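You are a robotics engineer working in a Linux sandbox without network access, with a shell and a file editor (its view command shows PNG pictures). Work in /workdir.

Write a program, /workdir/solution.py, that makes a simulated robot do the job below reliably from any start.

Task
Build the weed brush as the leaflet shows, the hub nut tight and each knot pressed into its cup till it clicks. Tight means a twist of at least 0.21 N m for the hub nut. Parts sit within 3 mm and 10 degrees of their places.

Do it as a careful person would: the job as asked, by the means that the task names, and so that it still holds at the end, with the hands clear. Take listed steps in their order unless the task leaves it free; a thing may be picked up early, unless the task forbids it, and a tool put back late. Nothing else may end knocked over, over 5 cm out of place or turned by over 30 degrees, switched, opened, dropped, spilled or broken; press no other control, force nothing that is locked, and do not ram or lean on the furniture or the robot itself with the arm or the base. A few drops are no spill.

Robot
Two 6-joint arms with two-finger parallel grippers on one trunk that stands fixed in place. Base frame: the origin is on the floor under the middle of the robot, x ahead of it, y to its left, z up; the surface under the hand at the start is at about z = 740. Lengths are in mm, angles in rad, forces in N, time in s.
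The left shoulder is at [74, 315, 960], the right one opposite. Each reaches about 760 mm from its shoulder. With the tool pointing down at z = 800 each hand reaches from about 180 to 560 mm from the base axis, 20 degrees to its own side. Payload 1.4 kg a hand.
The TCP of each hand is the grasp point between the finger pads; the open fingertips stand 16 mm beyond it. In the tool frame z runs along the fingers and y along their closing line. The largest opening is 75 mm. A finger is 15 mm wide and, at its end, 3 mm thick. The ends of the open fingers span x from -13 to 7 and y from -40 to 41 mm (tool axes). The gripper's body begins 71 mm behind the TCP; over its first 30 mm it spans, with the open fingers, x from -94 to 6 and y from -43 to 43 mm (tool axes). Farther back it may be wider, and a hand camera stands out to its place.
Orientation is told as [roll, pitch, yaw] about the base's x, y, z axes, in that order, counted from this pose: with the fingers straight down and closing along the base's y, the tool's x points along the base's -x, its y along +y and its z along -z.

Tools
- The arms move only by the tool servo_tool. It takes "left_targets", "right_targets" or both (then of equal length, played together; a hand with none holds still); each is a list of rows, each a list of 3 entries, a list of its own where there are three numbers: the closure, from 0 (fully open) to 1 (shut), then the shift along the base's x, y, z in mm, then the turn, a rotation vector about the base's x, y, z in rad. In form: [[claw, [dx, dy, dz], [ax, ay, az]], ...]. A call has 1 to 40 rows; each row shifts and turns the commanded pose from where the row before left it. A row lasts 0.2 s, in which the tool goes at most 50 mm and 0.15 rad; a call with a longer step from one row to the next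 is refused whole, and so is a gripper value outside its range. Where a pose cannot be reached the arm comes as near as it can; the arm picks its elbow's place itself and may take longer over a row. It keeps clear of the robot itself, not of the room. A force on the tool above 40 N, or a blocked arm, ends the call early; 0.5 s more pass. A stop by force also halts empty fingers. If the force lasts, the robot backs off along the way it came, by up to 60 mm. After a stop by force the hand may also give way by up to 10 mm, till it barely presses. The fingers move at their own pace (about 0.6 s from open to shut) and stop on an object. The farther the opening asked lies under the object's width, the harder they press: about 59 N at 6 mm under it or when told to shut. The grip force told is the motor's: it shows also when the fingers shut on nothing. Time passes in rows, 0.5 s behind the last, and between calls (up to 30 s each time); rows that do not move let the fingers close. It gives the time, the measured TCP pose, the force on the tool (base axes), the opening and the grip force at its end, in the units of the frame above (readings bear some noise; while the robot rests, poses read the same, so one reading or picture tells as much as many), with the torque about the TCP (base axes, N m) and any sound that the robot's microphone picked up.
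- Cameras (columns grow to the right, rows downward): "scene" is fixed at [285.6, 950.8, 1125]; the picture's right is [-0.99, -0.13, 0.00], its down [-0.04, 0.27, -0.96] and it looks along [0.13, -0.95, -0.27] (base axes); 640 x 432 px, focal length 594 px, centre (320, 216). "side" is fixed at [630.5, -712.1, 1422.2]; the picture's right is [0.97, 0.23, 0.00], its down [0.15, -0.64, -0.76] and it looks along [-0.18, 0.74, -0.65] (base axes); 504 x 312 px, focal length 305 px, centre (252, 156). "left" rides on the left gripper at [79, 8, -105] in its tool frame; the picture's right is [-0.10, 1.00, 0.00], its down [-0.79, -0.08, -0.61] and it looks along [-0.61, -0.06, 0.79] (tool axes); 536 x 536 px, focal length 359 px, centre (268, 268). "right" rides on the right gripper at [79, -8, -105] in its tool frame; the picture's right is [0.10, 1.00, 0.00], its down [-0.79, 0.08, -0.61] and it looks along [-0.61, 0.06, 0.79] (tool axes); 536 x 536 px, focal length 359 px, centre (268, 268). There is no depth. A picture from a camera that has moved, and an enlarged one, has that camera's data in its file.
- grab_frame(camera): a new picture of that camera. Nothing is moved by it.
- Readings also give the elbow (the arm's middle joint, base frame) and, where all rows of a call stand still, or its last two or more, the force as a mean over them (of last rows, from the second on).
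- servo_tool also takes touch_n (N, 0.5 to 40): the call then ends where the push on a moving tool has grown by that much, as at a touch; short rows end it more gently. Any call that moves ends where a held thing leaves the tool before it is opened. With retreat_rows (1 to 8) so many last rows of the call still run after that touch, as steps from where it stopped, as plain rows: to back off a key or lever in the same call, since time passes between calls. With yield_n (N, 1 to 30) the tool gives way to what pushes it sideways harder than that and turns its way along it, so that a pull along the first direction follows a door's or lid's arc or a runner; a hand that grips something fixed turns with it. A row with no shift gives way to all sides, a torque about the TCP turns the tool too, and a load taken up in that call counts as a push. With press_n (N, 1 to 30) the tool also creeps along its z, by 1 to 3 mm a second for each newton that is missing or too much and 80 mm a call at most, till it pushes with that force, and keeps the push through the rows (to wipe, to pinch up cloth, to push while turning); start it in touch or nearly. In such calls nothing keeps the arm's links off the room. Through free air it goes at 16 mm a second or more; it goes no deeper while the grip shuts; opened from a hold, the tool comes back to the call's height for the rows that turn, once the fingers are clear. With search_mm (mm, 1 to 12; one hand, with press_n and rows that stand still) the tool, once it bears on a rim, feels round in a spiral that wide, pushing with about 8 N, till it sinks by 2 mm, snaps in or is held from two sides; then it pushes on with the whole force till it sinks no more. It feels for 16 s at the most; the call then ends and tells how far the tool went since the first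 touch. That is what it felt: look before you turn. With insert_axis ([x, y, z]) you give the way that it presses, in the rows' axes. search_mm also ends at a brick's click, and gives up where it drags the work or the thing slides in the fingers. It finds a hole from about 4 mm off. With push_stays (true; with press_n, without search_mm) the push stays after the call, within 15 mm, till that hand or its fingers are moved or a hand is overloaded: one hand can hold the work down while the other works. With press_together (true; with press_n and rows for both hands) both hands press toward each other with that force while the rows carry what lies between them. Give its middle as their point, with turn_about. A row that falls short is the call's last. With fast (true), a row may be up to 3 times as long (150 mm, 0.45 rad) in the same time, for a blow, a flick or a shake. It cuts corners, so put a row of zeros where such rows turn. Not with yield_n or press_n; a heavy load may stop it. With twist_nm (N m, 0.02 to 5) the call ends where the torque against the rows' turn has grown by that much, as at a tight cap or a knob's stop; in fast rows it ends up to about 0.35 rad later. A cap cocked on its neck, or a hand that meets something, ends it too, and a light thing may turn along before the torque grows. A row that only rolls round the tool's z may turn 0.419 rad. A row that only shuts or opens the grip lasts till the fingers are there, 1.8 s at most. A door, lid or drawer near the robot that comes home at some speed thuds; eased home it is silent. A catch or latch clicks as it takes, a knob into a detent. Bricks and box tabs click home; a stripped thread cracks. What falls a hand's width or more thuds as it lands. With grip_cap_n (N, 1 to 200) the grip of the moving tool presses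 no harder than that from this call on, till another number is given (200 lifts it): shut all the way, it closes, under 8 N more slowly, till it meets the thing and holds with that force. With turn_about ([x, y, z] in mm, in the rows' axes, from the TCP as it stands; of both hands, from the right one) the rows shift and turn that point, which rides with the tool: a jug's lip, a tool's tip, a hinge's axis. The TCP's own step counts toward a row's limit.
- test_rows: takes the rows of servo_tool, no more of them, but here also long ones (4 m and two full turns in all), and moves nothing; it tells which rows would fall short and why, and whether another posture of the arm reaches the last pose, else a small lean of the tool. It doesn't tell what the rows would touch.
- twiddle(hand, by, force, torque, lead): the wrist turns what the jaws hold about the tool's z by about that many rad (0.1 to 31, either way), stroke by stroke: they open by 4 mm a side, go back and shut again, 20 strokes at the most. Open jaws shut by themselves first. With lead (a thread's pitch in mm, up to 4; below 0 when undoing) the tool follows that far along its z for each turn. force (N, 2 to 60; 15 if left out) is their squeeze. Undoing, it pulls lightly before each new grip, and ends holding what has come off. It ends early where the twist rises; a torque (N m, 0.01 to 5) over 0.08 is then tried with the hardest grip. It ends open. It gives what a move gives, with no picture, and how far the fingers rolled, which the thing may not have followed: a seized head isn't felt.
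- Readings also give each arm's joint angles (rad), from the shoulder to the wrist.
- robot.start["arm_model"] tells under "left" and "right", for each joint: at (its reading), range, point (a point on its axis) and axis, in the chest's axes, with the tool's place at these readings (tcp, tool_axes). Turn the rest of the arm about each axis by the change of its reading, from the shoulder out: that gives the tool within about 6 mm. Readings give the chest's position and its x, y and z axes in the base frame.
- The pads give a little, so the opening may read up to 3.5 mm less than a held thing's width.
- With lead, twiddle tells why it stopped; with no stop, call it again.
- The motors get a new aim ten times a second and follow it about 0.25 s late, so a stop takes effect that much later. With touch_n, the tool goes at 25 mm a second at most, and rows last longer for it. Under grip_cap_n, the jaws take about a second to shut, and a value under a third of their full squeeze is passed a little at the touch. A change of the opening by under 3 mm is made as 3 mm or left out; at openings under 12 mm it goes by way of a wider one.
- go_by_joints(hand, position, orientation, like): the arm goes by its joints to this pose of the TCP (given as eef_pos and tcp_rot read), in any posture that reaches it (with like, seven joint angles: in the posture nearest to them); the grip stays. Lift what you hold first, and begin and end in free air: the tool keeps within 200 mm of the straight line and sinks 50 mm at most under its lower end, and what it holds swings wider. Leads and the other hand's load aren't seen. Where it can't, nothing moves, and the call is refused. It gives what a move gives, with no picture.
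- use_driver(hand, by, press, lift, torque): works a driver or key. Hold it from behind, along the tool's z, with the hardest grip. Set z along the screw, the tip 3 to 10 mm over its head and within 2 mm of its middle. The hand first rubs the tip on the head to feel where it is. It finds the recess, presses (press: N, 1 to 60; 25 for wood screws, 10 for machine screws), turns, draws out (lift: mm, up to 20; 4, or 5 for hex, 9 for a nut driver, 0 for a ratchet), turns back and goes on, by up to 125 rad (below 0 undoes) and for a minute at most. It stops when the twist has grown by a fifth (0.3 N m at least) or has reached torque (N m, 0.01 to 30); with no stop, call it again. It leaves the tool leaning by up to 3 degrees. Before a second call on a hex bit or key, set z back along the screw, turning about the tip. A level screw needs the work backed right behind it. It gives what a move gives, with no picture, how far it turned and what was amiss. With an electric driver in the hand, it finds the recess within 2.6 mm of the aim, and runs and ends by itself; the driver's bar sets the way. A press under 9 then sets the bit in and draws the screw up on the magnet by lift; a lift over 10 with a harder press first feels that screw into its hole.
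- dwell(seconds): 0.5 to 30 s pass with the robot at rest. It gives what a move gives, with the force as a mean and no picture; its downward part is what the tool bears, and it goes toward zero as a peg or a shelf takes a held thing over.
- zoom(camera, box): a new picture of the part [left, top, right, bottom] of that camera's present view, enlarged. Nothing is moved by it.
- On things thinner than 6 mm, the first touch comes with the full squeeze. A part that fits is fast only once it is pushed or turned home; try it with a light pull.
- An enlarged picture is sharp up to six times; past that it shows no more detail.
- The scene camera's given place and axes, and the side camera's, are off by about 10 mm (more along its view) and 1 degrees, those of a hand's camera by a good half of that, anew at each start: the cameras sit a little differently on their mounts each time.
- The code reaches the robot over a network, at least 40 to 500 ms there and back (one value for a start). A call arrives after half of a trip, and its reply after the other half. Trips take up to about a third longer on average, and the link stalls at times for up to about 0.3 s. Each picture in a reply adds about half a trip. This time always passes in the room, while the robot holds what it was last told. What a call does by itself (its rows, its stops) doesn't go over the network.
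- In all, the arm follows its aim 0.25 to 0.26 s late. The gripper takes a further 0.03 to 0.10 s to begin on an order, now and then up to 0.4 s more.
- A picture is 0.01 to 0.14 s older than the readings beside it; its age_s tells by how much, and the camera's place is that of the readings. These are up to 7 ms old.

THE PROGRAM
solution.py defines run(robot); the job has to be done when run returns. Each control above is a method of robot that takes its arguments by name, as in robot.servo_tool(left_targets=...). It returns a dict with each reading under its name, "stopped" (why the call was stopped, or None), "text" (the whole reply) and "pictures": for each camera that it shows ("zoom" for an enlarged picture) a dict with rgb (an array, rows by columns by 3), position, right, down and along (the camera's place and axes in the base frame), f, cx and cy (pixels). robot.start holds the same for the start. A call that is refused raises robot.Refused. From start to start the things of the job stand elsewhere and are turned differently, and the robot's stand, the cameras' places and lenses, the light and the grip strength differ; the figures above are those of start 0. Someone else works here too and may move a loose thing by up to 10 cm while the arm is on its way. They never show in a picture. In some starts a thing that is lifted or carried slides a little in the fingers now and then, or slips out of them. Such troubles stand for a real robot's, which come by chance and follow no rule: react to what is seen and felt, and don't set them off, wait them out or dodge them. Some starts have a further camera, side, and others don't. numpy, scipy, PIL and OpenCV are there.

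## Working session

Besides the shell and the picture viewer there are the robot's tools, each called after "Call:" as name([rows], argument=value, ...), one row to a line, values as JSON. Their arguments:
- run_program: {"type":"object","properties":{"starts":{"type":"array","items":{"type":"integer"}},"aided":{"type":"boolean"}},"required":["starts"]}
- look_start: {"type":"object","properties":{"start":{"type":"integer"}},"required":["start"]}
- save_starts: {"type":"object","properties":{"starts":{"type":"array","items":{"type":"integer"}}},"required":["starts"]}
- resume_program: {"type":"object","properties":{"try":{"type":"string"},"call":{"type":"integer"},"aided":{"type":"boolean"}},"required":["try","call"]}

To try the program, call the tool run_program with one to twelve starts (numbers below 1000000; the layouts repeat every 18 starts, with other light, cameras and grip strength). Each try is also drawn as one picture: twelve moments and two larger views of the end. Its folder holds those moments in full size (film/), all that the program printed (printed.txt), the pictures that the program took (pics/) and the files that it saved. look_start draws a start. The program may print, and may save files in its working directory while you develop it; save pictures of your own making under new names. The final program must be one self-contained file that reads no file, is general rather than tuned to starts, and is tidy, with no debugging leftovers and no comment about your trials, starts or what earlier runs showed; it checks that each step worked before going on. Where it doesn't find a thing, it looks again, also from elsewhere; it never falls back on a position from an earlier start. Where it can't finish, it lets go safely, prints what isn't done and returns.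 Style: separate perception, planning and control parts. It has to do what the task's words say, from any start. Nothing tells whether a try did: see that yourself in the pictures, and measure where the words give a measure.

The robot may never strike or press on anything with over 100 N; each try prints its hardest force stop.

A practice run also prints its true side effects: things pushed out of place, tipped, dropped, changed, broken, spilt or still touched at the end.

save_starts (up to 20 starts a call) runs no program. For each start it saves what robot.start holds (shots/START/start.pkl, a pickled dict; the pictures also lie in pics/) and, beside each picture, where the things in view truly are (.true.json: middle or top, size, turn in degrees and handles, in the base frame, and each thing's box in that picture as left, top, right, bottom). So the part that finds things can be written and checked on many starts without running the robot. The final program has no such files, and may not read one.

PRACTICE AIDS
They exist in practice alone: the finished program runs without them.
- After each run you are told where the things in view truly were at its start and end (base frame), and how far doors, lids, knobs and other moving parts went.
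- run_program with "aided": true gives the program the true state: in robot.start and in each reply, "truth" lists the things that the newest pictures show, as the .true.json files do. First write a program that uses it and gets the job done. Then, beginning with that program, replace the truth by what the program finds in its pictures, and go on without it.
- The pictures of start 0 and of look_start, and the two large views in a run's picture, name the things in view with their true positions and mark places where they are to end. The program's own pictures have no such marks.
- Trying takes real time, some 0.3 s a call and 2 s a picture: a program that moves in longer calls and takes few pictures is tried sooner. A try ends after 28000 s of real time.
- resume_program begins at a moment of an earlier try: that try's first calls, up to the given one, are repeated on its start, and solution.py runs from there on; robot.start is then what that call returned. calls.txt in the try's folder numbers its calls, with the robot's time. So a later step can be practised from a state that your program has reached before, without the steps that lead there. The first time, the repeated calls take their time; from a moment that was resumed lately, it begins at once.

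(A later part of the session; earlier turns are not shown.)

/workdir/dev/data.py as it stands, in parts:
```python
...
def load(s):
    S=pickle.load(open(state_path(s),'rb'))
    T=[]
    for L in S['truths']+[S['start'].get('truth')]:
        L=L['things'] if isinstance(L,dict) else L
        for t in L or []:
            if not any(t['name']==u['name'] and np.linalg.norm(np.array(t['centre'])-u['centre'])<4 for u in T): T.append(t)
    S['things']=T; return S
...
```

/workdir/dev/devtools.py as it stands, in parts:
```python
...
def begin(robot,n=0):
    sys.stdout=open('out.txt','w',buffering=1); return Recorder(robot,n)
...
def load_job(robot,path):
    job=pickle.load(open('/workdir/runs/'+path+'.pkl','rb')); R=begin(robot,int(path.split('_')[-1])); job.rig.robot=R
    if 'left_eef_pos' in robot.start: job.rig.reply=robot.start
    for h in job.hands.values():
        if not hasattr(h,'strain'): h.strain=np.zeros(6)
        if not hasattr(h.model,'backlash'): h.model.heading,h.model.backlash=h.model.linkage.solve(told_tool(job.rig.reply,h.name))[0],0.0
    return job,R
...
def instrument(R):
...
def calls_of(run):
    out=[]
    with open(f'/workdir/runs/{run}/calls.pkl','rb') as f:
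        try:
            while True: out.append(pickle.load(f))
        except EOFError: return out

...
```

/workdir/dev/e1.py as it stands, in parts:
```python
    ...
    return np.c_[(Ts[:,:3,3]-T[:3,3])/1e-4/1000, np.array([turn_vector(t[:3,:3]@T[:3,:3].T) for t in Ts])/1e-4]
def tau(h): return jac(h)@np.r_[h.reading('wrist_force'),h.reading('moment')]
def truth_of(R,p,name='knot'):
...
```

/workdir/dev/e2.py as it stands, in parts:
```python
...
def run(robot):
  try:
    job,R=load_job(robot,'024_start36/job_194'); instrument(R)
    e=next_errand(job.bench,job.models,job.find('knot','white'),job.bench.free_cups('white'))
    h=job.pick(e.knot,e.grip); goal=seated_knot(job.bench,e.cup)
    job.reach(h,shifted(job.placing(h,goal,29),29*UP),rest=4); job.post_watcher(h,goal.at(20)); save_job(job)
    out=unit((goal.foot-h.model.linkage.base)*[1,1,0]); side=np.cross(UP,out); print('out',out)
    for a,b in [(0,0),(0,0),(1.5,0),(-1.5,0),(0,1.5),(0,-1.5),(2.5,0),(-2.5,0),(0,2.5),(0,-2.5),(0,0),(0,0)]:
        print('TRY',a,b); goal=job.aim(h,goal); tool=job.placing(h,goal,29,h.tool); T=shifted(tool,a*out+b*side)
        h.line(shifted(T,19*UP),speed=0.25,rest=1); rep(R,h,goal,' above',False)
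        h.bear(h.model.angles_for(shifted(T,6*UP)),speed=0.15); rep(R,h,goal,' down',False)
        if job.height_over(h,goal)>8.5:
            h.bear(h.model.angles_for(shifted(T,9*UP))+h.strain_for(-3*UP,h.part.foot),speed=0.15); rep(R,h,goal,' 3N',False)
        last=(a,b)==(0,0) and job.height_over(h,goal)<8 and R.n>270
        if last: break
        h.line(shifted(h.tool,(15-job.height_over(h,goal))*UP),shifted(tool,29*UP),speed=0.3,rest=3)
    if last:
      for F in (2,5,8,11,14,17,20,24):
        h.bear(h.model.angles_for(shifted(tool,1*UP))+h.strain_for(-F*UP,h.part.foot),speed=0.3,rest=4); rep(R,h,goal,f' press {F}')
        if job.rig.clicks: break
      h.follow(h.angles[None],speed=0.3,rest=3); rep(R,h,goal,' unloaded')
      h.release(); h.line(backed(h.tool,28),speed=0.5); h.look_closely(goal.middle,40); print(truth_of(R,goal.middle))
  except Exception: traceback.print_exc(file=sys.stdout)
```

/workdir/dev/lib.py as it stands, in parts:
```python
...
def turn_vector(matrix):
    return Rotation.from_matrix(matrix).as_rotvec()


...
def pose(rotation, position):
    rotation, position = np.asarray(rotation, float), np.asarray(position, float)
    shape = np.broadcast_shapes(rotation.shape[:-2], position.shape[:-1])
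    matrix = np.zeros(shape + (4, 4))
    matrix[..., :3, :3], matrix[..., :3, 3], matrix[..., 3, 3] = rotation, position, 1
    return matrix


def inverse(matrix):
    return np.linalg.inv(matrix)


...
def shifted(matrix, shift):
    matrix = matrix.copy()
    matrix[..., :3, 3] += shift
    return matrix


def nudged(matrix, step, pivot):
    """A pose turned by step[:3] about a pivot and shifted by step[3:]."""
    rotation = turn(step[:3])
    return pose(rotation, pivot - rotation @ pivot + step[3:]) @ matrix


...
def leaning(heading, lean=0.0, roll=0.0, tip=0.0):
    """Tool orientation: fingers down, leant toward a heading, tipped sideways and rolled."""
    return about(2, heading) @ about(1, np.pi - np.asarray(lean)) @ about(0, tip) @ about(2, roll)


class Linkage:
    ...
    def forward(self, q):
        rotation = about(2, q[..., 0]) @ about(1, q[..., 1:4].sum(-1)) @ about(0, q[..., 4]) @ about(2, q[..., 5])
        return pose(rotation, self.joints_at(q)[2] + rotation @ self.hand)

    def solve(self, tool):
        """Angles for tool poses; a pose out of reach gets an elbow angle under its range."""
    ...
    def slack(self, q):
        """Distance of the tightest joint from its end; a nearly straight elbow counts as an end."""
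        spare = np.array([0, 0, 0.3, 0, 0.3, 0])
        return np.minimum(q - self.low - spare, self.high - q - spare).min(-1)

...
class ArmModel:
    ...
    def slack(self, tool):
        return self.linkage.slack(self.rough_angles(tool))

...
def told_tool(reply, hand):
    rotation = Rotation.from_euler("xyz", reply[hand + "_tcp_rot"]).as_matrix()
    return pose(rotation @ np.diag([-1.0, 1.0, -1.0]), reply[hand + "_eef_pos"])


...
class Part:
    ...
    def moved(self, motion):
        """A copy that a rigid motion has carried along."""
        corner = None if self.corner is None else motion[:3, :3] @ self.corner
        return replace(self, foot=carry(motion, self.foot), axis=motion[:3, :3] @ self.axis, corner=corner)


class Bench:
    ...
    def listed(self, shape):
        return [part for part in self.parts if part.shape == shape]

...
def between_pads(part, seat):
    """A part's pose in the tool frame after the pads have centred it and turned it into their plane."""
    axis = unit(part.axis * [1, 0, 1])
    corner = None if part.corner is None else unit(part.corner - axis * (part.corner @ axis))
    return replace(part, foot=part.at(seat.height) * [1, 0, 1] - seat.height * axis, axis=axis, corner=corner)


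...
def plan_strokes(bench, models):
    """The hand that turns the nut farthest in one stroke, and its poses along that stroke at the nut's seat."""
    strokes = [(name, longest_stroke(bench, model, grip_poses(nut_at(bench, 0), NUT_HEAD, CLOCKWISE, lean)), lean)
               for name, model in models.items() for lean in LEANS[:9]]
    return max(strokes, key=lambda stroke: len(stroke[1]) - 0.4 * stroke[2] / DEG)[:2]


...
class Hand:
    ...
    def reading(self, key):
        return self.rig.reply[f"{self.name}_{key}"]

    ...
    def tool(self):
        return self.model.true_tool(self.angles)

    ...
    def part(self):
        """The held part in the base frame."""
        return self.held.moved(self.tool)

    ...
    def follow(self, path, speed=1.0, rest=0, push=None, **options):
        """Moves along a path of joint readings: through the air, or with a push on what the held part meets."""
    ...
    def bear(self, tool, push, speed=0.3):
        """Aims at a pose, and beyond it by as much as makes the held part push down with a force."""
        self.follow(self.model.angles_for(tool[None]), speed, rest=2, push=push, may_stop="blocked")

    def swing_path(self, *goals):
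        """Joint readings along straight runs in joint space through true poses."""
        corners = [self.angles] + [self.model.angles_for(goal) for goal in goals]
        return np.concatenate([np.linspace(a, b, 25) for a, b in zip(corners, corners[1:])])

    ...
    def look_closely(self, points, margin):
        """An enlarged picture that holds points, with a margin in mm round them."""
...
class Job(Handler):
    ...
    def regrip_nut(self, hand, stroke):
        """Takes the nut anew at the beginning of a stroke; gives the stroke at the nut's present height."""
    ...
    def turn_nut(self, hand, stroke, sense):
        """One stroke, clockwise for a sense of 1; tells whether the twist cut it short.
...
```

```bash
cd /workdir && for s in 43 51 41; do echo "--- $s"; awk '/===== 2 /,/===== 3 /' runs/029_start$s/out.txt | sed -n '/torque grew/,$p' | grep "#" | sed -E 's/.*#([0-9]+) .*F=\[[^,]*,[^,]*, ([^]]*)\] Mz=([-0-9.]*).*/\1:\2,\3/' | tr '\n' ' '; echo; done; cat > tmp/yaw.py <<'EOF'
import sys,glob,json
for s in sys.argv[1:]:
    out=[]
    for f in sorted(glob.glob(f'/workdir/runs/{s}/pics/*.true.json'),key=lambda f:int(f.split('/')[-1].split('_')[0])):
        j=json.load(open(f)); T=j['things'] if isinstance(j,dict) else j
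        h=[(t['name'][-3:],t.get('yaw'),t['centre']) for t in T if t['name'] in('drive hub',)]
        if h and (not out or out[-1][1]!=h[0][1:]): out.append((f.split('/')[-1][:3],h[0][1:]))
    print(s,out)
EOF
ls runs/029_start43/pics | tail -3; python3 tmp/yaw.py 029_start43 029_start38 029_start51 029_start41
```

```text
--- 43
194:-2.0,-0.08 195:-0.2,-0.03 196:-0.1,-0.01 197:1.1,0.04 198:7.8,-0.05 199:7.7,0.19 200:7.1,0.15 201:8.0,0.23 202:7.2,0.25 203:6.0,0.25 204:0.1,0.05 205:-0.2,-0.02 206:-1.0,0.01 207:-0.1,-0.03 208:6.2,-0.01 209:0.0,-0.02 210:-0.1,-0.03 211:0.7,0.0 212:-0.2,-0.01 213:7.5,-0.03 214:7.9,0.2 215:8.4,0.23 216:8.1,0.24 217:-0.1,0.0 218:-0.7,0.04 219:-0.4,0.0 220:0.1,-0.04 221:6.3,-0.01 222:0.0,-0.04 223:0.7,-0.02 224:0.2,-0.03 225:-0.3,-0.02 226:8.0,0.01 227:7.3,0.21 228:7.5,0.3 229:7.8,0.3 230:8.9,0.32 231:0.2,-0.02 232:-0.4,-0.04 233:-0.7,-0.03 
--- 51
228:-0.4,0.04 229:0.3,0.0 230:-0.9,-0.01 231:0.4,0.04 232:8.5,0.0 233:7.4,0.15 234:7.5,0.15 235:7.5,0.2 236:7.9,0.22 237:7.9,0.24 238:0.8,-0.03 239:-0.4,-0.01 240:-0.5,-0.05 241:0.3,-0.05 242:6.9,-0.06 243:1.4,-0.06 244:-0.5,-0.03 245:-0.5,0.0 246:-0.8,-0.04 247:9.1,-0.04 248:7.4,0.16 249:6.7,0.24 250:7.9,0.26 251:7.9,0.21 252:7.6,0.34 253:8.7,0.32 254:7.2,0.33 255:0.1,0.01 256:0.5,-0.02 257:-0.7,0.01 
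--- 41
268:0.5,-0.06 269:0.1,-0.05 270:-0.1,-0.01 271:0.2,-0.04 272:7.6,-0.01 273:7.8,0.14 274:9.2,0.2 275:7.6,0.19 276:8.0,0.23 277:-0.1,-0.09 278:-0.9,-0.02 279:-0.6,-0.01 280:-0.3,-0.01 281:6.7,-0.03 282:0.8,-0.11 283:-0.1,-0.05 284:0.4,-0.01 285:1.6,0.01 286:9.0,-0.03 287:9.5,0.13 288:9.6,0.14 289:9.0,0.13 290:9.9,0.19 291:9.5,0.31 292:9.3,0.25 293:9.4,0.28 294:1.3,-0.04 295:0.4,0.03 296:0.3,-0.02 
863_zoom.png
864_zoom.json
864_zoom.png
029_start43 []
029_start38 []
029_start51 []
029_start41 []
```

```bash
cd /workdir && cat > tmp/yaw.py <<'EOF'
import sys; sys.path.insert(0,'/workdir/dev')
from devtools import *
for s in sys.argv[1:]:
    out=[]; last=None
    for n,name,k,r in calls_of(s):
        T=r.get('truth')
        if not T or name=='servo_tool': continue
        T=T['things'] if isinstance(T,dict) else T
        h={t['name'][-3:]:(t.get('yaw'),t['centre'][:2]) for t in T if t['name'] in('drive hub','hub nut')}
        if 'hub' in h and n>77 and h['hub']!=last: out.append((n,h['hub'][0],h['hub'][1],h.get('nut',[0])[0])); last=h['hub']
    print(s,' '.join(f'{n}:{y:.0f}({c[0]:.0f},{c[1]:.0f})n{u:.0f}' for n,y,c,u in out))
EOF
./py tmp/yaw.py 029_start43 029_start38 029_start51 029_start41
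```

```text
029_start43 79:-66(345,230)n8 89:-89(505,30)n8 117:-89(504,31)n30 235:-83(503,31)n23 380:-82(503,31)n23 652:-82(504,31)n23
029_start38 79:2(289,-10)n-156 89:-90(454,-20)n-156 94:-90(455,-20)n-156 117:-90(455,-21)n-177 187:-91(455,-22)n169 382:-77(456,-22)n-177 630:-77(456,-21)n-177 786:-77(457,-21)n-177
029_start51 79:-141(270,136)n-160 93:-139(320,94)n-160 148:-90(453,33)n-160 153:-90(455,30)n-160 176:-90(454,31)n-139 259:-90(455,31)n-153
029_start41 79:-4(305,256)n-41 90:-30(452,-21)n-41 100:20(338,349)n-41 110:-30(452,-22)n-41 121:20(338,350)n-41 169:-30(451,-21)n-41 179:20(339,350)n-41 189:-30(454,-19)n-41 194:-30(455,-20)n-41 216:-30(454,-21)n-3
```

```bash
cd /workdir && awk '/===== 9 /,0' runs/029_start38/out.txt | grep -vE "^      off|zoom" | sed -e 's/  */ /g' | cut -c1-170 | head -70
```

```text
===== 9 press in white knot 6
PICK right white knot [394.66 138.63 758.75] [ 0.99 -0.13 0.09] seat 11.5 angle 110 open 19.0 cost 3.8
 #369 t=813.6 l[11] p=[278.7, 397.3, 980.4] F=[-0.7, -0.7, -0.5] Mz=-0.01 w=74.5 
 #370 t=817.3 r[15] p=[342.1, 86.1, 799.1] F=[-0.3, 0.0, 1.2] Mz=-0.01 w=34.2 
 seen white knot [392.25 136.22 758.75] ax=[ 0.98 -0.18 0.09] tilt=84.8 | ERR [-3.6 -1.8 -0.6] tilt=85 yaw=100.0 white knot q 0.92 open 22.0 cost 3.5
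 #372 t=819.4 r[4] p=[354.6, 114.5, 784.5] F=[0.2, -0.6, 1.5] Mz=0.03 w=22.1 
 #373 t=820.6 r[3] p=[360.7, 121.0, 776.9] F=[-0.4, -1.3, 0.0] Mz=0.0 w=22.1 
 #374 t=822.1 r[4] p=[370.4, 132.9, 768.8] F=[0.1, -0.5, 0.2] Mz=0.03 w=22.1 
 #375 t=823.4 r[2] p=[372.4, 131.7, 769.7] F=[-0.2, -1.5, 1.1] Mz=-0.03 w=0.0 
 take False 0.0 part in tool [ 2.06 -6.79 13.55] [-0.94 0. 0.34]
 #376 t=824.6 r[2] p=[372.2, 132.5, 768.7] F=[0.4, -0.4, 0.8] Mz=0.04 w=22.0 
 #377 t=826.2 r[5] p=[336.5, 85.9, 799.2] F=[0.4, 2.5, -1.8] Mz=-0.01 w=22.0 
!!! the right hand did not get hold of the white knot ['_run_code', '<module>', 'run', 'whole', 'go_on', 'persist', 'fit_knot', 'pick']
Trouble: the right hand did not get hold of the white knot.
 #378 t=827.3 r[2] p=[336.2, 85.6, 799.3] F=[0.1, 0.3, -1.1] Mz=-0.04 w=22.0 
 #379 t=828.8 r[4] p=[313.9, 55.3, 823.2] F=[1.2, 1.5, -1.6] Mz=0.01 w=22.0 
PICK left white knot [392.25 136.22 758.75] [ 0.98 -0.18 0.09] seat 11.5 angle 85 open 19.0 cost 2.5
 #380 t=833.7 r[17] p=[278.6, -396.7, 981.5] F=[1.5, -0.1, 0.1] Mz=-0.05 w=22.0 
 #381 t=837.0 l[13] p=[377.5, 169.4, 853.6] F=[-0.7, 0.1, 0.5] Mz=0.02 w=35.5 
 #383 t=839.7 l[9] p=[370.5, 135.4, 832.9] F=[-0.7, 0.8, 0.1] Mz=-0.05 w=35.5 
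 seen white knot [399.84 147.1 758.75] ax=[ 0.99 -0.09 0.09] tilt=84.8 | ERR [ 0. 0.1 -0.6] tilt=85 yaw=105.0 white knot q 0.81 open 26.0 cost 12.4
 #385 t=843.1 l[10] p=[377.4, 133.3, 797.1] F=[0.4, -0.2, 0.7] Mz=0.03 w=25.6 
 #386 t=844.4 l[3] p=[377.0, 138.9, 786.4] F=[1.1, -1.6, 0.4] Mz=0.0 w=25.6 
 #387 t=845.8 l[4] p=[379.3, 146.7, 774.9] F=[0.7, 0.2, 0.6] Mz=0.03 w=25.6 
 #388 t=846.7 l[1] p=[380.0, 147.4, 773.8] F=[2.4, -4.3, 1.2] Mz=0.04 w=25.6 
 #389 t=848.2 l[2] p=[380.7, 145.8, 773.3] F=[0.2, -0.8, 0.3] Mz=0.02 w=12.6 
 take True 12.6 part in tool [ 0.7 -1.04 14.51] [-1. -0. -0.09]
 #390 t=849.5 l[3] p=[381.7, 146.5, 790.6] F=[0.7, 0.9, -0.7] Mz=0.01 w=12.6 
PASS from left to seat 52.0
 #391 t=853.3 l[14] p=[320.4, -46.2, 875.1] F=[0.7, 0.5, 0.5] Mz=0.04 w=12.6 
 #392 t=856.6 r[13] p=[346.1, -116.0, 965.9] F=[-0.3, -0.2, 0.5] Mz=0.0 w=43.9 
 inhand q 0.75 dfoot [1.08 1.44 0.62] dtop [-0.38 1.79 1.27] white knot [328.97 -65.16 883.77] ax=[ 0.21 -0.55 0.81] tilt=36.1 | ERR [0.2 1.8 0.4] tilt=37 yaw=73.0 white 
 #394 t=858.7 r[5] p=[337.4, -92.5, 934.2] F=[-2.3, -0.9, -0.7] Mz=0.04 w=43.9 
 #395 t=860.0 r[3] p=[338.5, -89.8, 926.3] F=[-2.4, -0.7, -0.5] Mz=-0.01 w=43.9 
 #396 t=861.5 r[4] p=[336.4, -80.3, 909.9] F=[-0.7, 0.5, 0.8] Mz=0.01 w=43.9 
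 #397 t=862.7 r[2] p=[336.0, -80.9, 909.3] F=[-0.2, -0.7, 0.8] Mz=-0.04 w=22.7 
 take True 22.7 part in tool [ 0.18 -0.39 6.52] [-0.18 -0. -0.98]
 #398 t=864.0 l[2] p=[320.3, -45.3, 873.7] F=[-0.5, 0.0, 0.0] Mz=0.01 w=25.6 
 #399 t=865.5 l[4] p=[287.1, -11.4, 917.4] F=[0.4, -1.8, -0.1] Mz=-0.01 w=25.6 
ENTER right [406.29 6.55 759.5 ] lean 10
 #400 t=869.1 l[15] p=[278.3, 398.3, 980.5] F=[0.4, 1.0, 1.2] Mz=-0.04 w=25.6 
 #401 t=872.8 r[15] p=[405.0, 2.9, 849.3] F=[-1.1, -1.9, 0.1] Mz=0.0 w=22.7 
 #402 t=876.9 l[17] p=[279.1, 97.1, 950.0] F=[0.3, -0.3, 0.4] Mz=-0.01 w=75.1 
 disc None []
 disc None []
 inhand q 0.91 dfoot [-0.17 -1.62 2.23] dtop [ 0.91 -0.21 2.21] white knot [406.17 6.39 822.43] ax=[0.02 0.02 1. ] tilt=1.7 | ERR [-1.6 0.4 2. ] tilt=1 yaw=171.0 white kn
 #405 t=879.8 r[6] p=[404.2, 2.3, 836.1] F=[3.5, 2.8, 0.3] Mz=0.0 w=22.7 
 #406 t=881.6 r[6] p=[404.5, 1.8, 830.6] F=[1.2, 0.0, 4.4] Mz=-0.04 w=22.7 
 height 14.0 foot off [-0.61 -0.08] axis [-0. -0. 1.]
 #407 t=883.3 r[5] p=[404.5, 1.5, 830.3] F=[-0.9, -0.8, 5.4] Mz=-0.02 w=22.7 
 height 13.6 foot off [-1.02 -0.07] axis [-0. -0. 1.]
 #408 t=885.6 r[8] p=[404.9, 2.1, 844.4] F=[-0.9, 0.2, 0.4] Mz=0.01 w=22.7 
 disc None []
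 disc None []
 inhand q 0.88 dfoot [-0.28 -0.21 1.24] dtop [-0.07 0.03 1.24] white knot [405.32 7.13 818.93] ax=[0.01 0. 1. ] tilt=0.4 | ERR [-1.5 1.1 3.5] tilt=0 yaw=171.0 white knot
 #411 t=888.0 r[4] p=[406.3, 1.8, 838.3] F=[1.0, -0.2, -0.7] Mz=-0.01 w=22.7 
 #412 t=890.1 r[7] p=[405.5, 1.7, 830.3] F=[0.3, 0.7, 5.9] Mz=0.05 w=22.7 
 height 14.9 foot off [ 0.42 -0.52] axis [-0. 0. 1.]
 #413 t=891.8 r[5] p=[404.8, 2.0, 829.7] F=[-0.9, -1.3, 7.0] Mz=0.0 w=22.7 
 height 14.3 foot off [ 0.26 -0.68] axis [-0. -0. 1.]
 #414 t=894.0 r[8] p=[405.4, 0.9, 842.0] F=[0.3, -0.8, 0.4] Mz=-0.02 w=22.7 
 disc None []
 disc None []
 inhand q 0.86 dfoot [-0.27 -0.11 -1.98] dtop [ 0.28 0.22 -1.98] white knot [405.87 5.93 814.57] ax=[0.01 0.01 1. ] tilt=1.0 | ERR [-0.9 0.9 2.2] tilt=1 yaw=171.0 white k
 #417 t=896.4 r[4] p=[405.7, 1.6, 837.6] F=[1.3, 0.0, -0.2] Mz=-0.02 w=22.7 
 #418 t=898.5 r[7] p=[404.2, 1.9, 830.5] F=[2.1, 0.9, 4.1] Mz=-0.01 w=22.7 
 height 13.3 foot off [ 0.08 -0.58] axis [-0. -0. 1.]
 #419 t=900.4 r[6] p=[404.0, 1.6, 830.2] F=[0.2, -1.1, 4.7] Mz=0.01 w=22.7 
 height 13.0 foot off [-0.18 -0.81] axis [-0. -0. 1.]
 #420 t=902.6 r[8] p=[404.3, 1.6, 846.4] F=[-0.6, 0.3, 0.3] Mz=-0.01 w=22.7 
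```

```bash
cd /workdir
cat > dev/e4.py <<'EOF'
from e1 import *
import re
def boundary(robot):
    R=begin(robot); job=Job(R); h=job.hands['left']; L=h.model.linkage; T0=told_tool(robot.start,'left'); rnd=np.random.default_rng(1); out=[]
    def rows(poses):
        r=[]; a=T0
        for b in poses: r.append([0.3,(b[:3,3]-a[:3,3]).tolist(),turn_vector(b[:3,:3]@a[:3,:3].T).tolist()]); a=b
        return r
    while len(out)<700:
        Rm=leaning(rnd.uniform(-np.pi,np.pi),rnd.uniform(0,65)*DEG,rnd.uniform(-np.pi,np.pi))
        y,z=rnd.uniform(-300,420),rnd.choice([rnd.uniform(755,800),rnd.uniform(800,930)])
        xs=np.arange(440,130,-8.); P=pose(Rm,np.c_[xs,0*xs+y,0*xs+z]); ok=L.slack(L.solve(P))>2*DEG
        if ok.sum()<12: continue
        i=ok.argmax(); j=i+np.r_[~ok[i:],True].argmax(); P=P[i:j][:37]
        if len(P)<12 or P[-1,0,3]>330: continue
        mid=L.forward((L.solve(P[0])+L.solve(T0))/2); up=shifted(P[0],[0,0,0])
        try: t=robot.test_rows(left_targets=rows([shifted(mid,[0,0,30]),*P]))['text']
        except robot.Refused as e: t='REFUSED '+str(e)
        out.append((P,t))
        if len(out)<6: print(t[:700])
    pickle.dump((out,L),open('boundary.pkl','wb'))
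def nut(robot):
    job,R=load_job(robot,'029_start38/job_184'); R.n=164; instrument(R)
    name,stroke=plan_strokes(job.bench,job.models); h=job.hands[name]; n,=job.bench.listed('nut'); job.bench.parts.remove(n)
    h.held,h.seat,h.closure=between_pads(n.moved(inverse(h.tool)),NUT_HEAD),NUT_HEAD,1.0; h.strain=np.zeros(6); job.nut_turn=9*(len(stroke)-1)*STROKE_STEP
    def yaw(): return np.degrees(np.arctan2(h.tool[1,1],h.tool[0,1]))
    def rep(tag):
        h.look_closely([n.middle],40); T={t['name']:t for t in R.truth}
        print(tag,'hand',round(yaw(),1),'nut',T['hub nut']['yaw'],'hub',T['drive hub']['yaw'],T['drive hub']['centre'][:2],'Mz',h.reading('moment')[2],'Fz',h.reading('wrist_force')[2])
    def steps(step,push,count):
        h.bear(h.tool,push,speed=0.6); rep(f'PUSH {push} step {step}')
        for _ in range(count):
            h.follow(h.swing_path(nudged(h.tool,np.r_[-step*DEG*UP,0,0,0],h.part.foot)),rest=3,push=push); rep('   step')
        h.bear(h.tool,0,speed=0.6); rep('  unloaded')
    print('stopped',job.turn_nut(h,stroke,1),job.nut_turn/DEG); rep('after stop')
    job.regrip_nut(h,stroke); rep('regripped')
    steps(5,12,9); steps(-5,12,9); steps(5,8,12); steps(-5,12,6); steps(5,0,9); steps(7,14,5)
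def run(robot):
    try: (nut if robot.start['time_s']>1 else boundary)(robot)
    except Exception: traceback.print_exc(file=sys.stdout)
EOF
cat > solution.py <<'EOF'
import sys; sys.path.insert(0,'/workdir/dev')
from e4 import run
EOF
awk '/===== 0 /,/===== 1 /' runs/029_start41/out.txt | grep -vE "^      off|zoom" | sed -e 's/  */ /g' | cut -c1-180 | head -36
```

```text
===== 0 put the drive hub on
PICK left hub [305.03 255.72 756.5 ] [0. 0. 1.] seat 8.5 angle 10 open 56.0 cost 2.4
 #78 t=186.2 l[12] p=[296.9, 301.2, 846.7] F=[-0.6, -0.1, -0.2] Mz=0.02 w=66.1 
 #80 t=189.4 l[9] p=[294.1, 256.8, 834.2] F=[0.3, 0.3, 0.3] Mz=-0.01 w=66.1 
 seen hub [306.83 255.56 756.5 ] ax=[0. 0. 1.] tilt=0.0 corner=25.5 | ERR [ 1. -0.4 0.1] tilt=0 yaw=-4.0 drive hub q 0.72 open 56.0 cost 0.0
 #82 t=192.1 l[4] p=[300.7, 255.2, 796.9] F=[0.3, -0.3, 0.7] Mz=0.0 w=56.0 
 #83 t=193.6 l[3] p=[302.6, 254.3, 785.9] F=[-0.1, 0.2, -0.2] Mz=0.01 w=56.0 
 #84 t=195.3 l[4] p=[302.8, 254.6, 769.4] F=[-0.5, 0.2, 0.3] Mz=0.01 w=56.0 
 #85 t=196.4 l[1] p=[304.2, 254.2, 768.5] F=[-1.7, 0.0, 0.0] Mz=0.01 w=56.0 
 #86 t=197.9 l[2] p=[305.4, 253.5, 768.5] F=[1.0, 0.5, 0.1] Mz=0.0 w=42.3 
 take True 42.3 part in tool [0.32 0.2 9.25] [-0.17 -0. -0.98]
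 #87 t=199.4 l[3] p=[307.4, 253.7, 787.7] F=[2.5, 0.0, -1.0] Mz=0.02 w=42.3 
ENTER left [455.06 -20.06 758.5 ] lean 10
 #88 t=202.9 l[13] p=[448.0, -33.6, 823.2] F=[2.5, -2.2, -0.2] Mz=-0.01 w=42.3 
 #89 t=207.5 r[18] p=[323.9, -136.7, 914.3] F=[0.9, 0.7, 0.2] Mz=-0.02 w=75.0 
 disc (array([455.4, -20.2]), 0.11) []
 disc (array([453.6, -22.1]), 0.12) []
 inhand q 0.82 dfoot [-0.12 -0.36 0.82] dtop [-0.13 -0.05 0.82] hub [452.02 -21.41 808.45] ax=[0.01 0.01 1. ] tilt=0.9 corner=0.2 | ERR [-0.8 -0.4 0.1] tilt=1 yaw=-30.0 drive hub
!!! the left hand cannot bring the hub to its place ['whole', 'go_on', 'persist', 'fit_hub', 'carry_to', 'enter', 'placing']
Trouble: the left hand cannot bring the hub to its place.
 #92 t=212.9 r[14] p=[276.1, -399.1, 980.1] F=[-2.8, 2.0, -1.6] Mz=-0.01 w=75.0 
 #93 t=216.7 l[14] p=[337.1, 357.6, 808.4] F=[0.0, 0.0, -0.1] Mz=-0.02 w=42.3 
 #94 t=218.4 l[4] p=[336.3, 352.8, 782.9] F=[0.7, 0.0, 0.3] Mz=-0.02 w=42.3 
 #95 t=220.7 l[7] p=[336.7, 353.6, 768.3] F=[-0.8, -0.2, 4.4] Mz=0.0 w=42.3 
 #96 t=222.0 l[2] p=[337.2, 352.8, 769.8] F=[0.5, -0.4, -2.1] Mz=-0.02 w=42.3 
 #97 t=223.5 l[2] p=[337.3, 352.8, 770.3] F=[1.0, -0.2, -0.9] Mz=0.01 w=54.3 
 #98 t=225.2 l[4] p=[330.8, 350.8, 815.4] F=[1.4, -0.1, -1.6] Mz=0.03 w=54.3 
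PICK left hub [339.19 349.12 758.45] [-0. -0. 1.] seat 8.5 angle 10 open 56.0 cost 2.4
 #99 t=228.4 l[10] p=[357.5, 356.7, 854.4] F=[-0.3, -0.1, 0.6] Mz=0.0 w=66.4 
 #101 t=231.8 l[10] p=[325.2, 350.6, 834.4] F=[0.4, -0.5, 0.6] Mz=-0.01 w=66.4 
 seen hub [338.69 349.68 756.5 ] ax=[0. 0. 1.] tilt=0.0 corner=50.0 | ERR [-0.1 0.7 0.1] tilt=0 yaw=20.0 drive hub q 0.76 open 56.0 cost 0.0
 #103 t=234.5 l[4] p=[331.3, 353.8, 797.6] F=[-0.2, -0.2, 0.0] Mz=0.0 w=56.3 
 #104 t=236.0 l[3] p=[331.4, 353.2, 786.6] F=[-0.9, -0.1, -0.2] Mz=-0.03 w=56.3 
 #105 t=237.7 l[4] p=[335.9, 354.7, 767.7] F=[-0.2, -0.4, 0.7] Mz=0.01 w=56.3 
 #106 t=239.7 l[2] p=[336.2, 354.6, 767.8] F=[-0.8, 0.6, 0.5] Mz=0.0 w=42.3 
 take True 42.3 part in tool [-0.02 -0.31 8.43] [-0.17 0. -0.99]
```

Call:
run_program(starts=[18], aided=true)

```text
start 18: the program ran to its end; ended at 113 s after 700 calls; force stops 0; side effects: none; picture: runs/030_start18/film.png
truly, at the start (base frame, mm): drive hub middle [348.0, 200.0, 756.0], turned -76.0 degrees; hub nut middle [595.0, -333.0, 759.0], turned -157.0 degrees; white knot middle [600.0, 222.0, 758.0], turned -6.0 degrees; white knot middle [470.0, 224.0, 779.0], turned 92.0 degrees; white knot middle [410.0, 337.0, 779.0], turned -90.0 degrees; white knot middle [580.0, -171.0, 758.0], turned 67.0 degrees; white knot middle [410.0, -221.0, 779.0], turned -90.0 degrees; white knot middle [619.0, -129.0, 758.0], turned -7.0 degrees; brown knot middle [552.0, 180.0, 758.0], turned 50.0 degrees; brown knot middle [591.0, 357.0, 758.0], turned -131.0 degrees; brown knot middle [470.0, 337.0, 779.0], turned -90.0 degrees; brown knot middle [470.0, -165.0, 779.0], turned -90.0 degrees; brown knot middle [569.0, -217.0, 758.0], turned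 179.0 degrees; brown knot middle [353.0, -330.0, 758.0], turned -70.0 degrees; black knot middle [530.0, 225.0, 779.0], turned -90.0 degrees; black knot middle [530.0, 281.0, 779.0], turned -90.0 degrees
truly, at the end (base frame, mm): drive hub middle [348.0, 200.0, 756.0], turned -76.0 degrees; hub nut middle [595.0, -333.0, 759.0], turned -157.0 degrees; white knot middle [600.0, 222.0, 758.0], turned -6.0 degrees; white knot middle [470.0, 224.0, 779.0], turned 92.0 degrees; white knot middle [410.0, 337.0, 779.0], turned -90.0 degrees; white knot middle [580.0, -171.0, 758.0], turned 67.0 degrees; white knot middle [410.0, -221.0, 779.0], turned -90.0 degrees; white knot middle [619.0, -129.0, 758.0], turned -7.0 degrees; brown knot middle [552.0, 180.0, 758.0], turned 50.0 degrees; brown knot middle [591.0, 357.0, 758.0], turned -131.0 degrees; brown knot middle [470.0, 337.0, 779.0], turned -90.0 degrees; brown knot middle [470.0, -165.0, 779.0], turned -90.0 degrees; brown knot middle [569.0, -217.0, 758.0], turned 179.0 degrees; brown knot middle [353.0, -330.0, 758.0], turned -70.0 degrees; black knot middle [530.0, 225.0, 779.0], turned -90.0 degrees; black knot middle [530.0, 281.0, 779.0], turned -90.0 degrees
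```

Call:
resume_program(try="029_start38", call=164, aided=true)

```text
start 38: the program ran to its end; ended at 554 s after 127 calls; force stops 1, the hardest at 40 N; side effects: wb brown1 on the floor; wb nut is still touched; wb white0 is still touched; picture: runs/031_start38/film.png
truly, at the start (base frame, mm): drive hub middle [289.0, -10.0, 756.0], turned 2.0 degrees; hub nut middle [303.0, 85.0, 759.0], turned -156.0 degrees; white knot middle [327.0, 142.0, 758.0], turned 175.0 degrees; white knot middle [395.0, 138.0, 758.0], turned 99.0 degrees; white knot middle [534.0, 245.0, 758.0], turned 69.0 degrees; white knot middle [541.0, -249.0, 758.0], turned 56.0 degrees; white knot middle [542.0, -204.0, 758.0], turned -103.0 degrees; white knot middle [402.0, -365.0, 758.0], turned 94.0 degrees; brown knot middle [331.0, 190.0, 779.0], turned -178.0 degrees; brown knot middle [323.0, 288.0, 758.0], turned -160.0 degrees; brown knot middle [530.0, 290.0, 758.0], turned 162.0 degrees; brown knot middle [503.0, -161.0, 758.0], turned 108.0 degrees; brown knot middle [528.0, -297.0, 758.0], turned -152.0 degrees; brown knot middle [476.0, -410.0, 758.0], turned -18.0 degrees; black knot middle [420.0, 288.0, 779.0], turned 136.0 degrees; black knot middle [480.0, 231.0, 779.0], turned -90.0 degrees
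truly, at the end (base frame, mm): drive hub middle [353.0, -110.0, 766.0], turned -104.0 degrees; hub nut middle [353.0, -109.0, 784.0], turned 149.0 degrees; white knot middle [152.0, 50.0, 705.0], turned 155.0 degrees; white knot middle [285.0, 22.0, 759.0], turned -105.0 degrees; white knot middle [437.0, 142.0, 759.0], turned -83.0 degrees; white knot middle [440.0, -333.0, 759.0], turned 65.0 degrees; white knot middle [431.0, -271.0, 758.0], turned 102.0 degrees; white knot middle [284.0, -505.0, 759.0], turned 54.0 degrees; brown knot middle [140.0, 97.0, 727.0], turned -20.0 degrees; brown knot middle [154.0, 177.0, 734.0], turned -141.0 degrees; brown knot middle [434.0, 201.0, 759.0], turned 140.0 degrees; brown knot middle [400.0, -251.0, 759.0], turned 105.0 degrees; brown knot middle [464.0, -388.0, 759.0], turned 161.0 degrees; brown knot middle [394.0, -488.0, 759.0], turned -19.0 degrees; black knot middle [312.0, 193.0, 780.0], turned 134.0 degrees; black knot middle [373.0, 138.0, 780.0], turned -86.0 degrees
```

```bash
cd /workdir && wc -l src/*.py dev/*.py
```

```text
   277 src/10_base.py
   146 src/15_bench.py
   384 src/20_view.py
   515 src/30_parts.py
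    61 src/40_plan.py
   322 src/45_grips.py
   182 src/50_moves.py
   212 src/60_control.py
   141 src/70_scout.py
   367 src/80_job.py
    29 dev/data.py
   109 dev/devtools.py
    51 dev/devtools_old.py
    51 dev/disc0.py
    26 dev/e1.py
    24 dev/e2.py
    26 dev/e3.py
    40 dev/e4.py
    46 dev/kin.py
  2607 dev/lib.py
    16 dev/vis0.py
  5632 total
```

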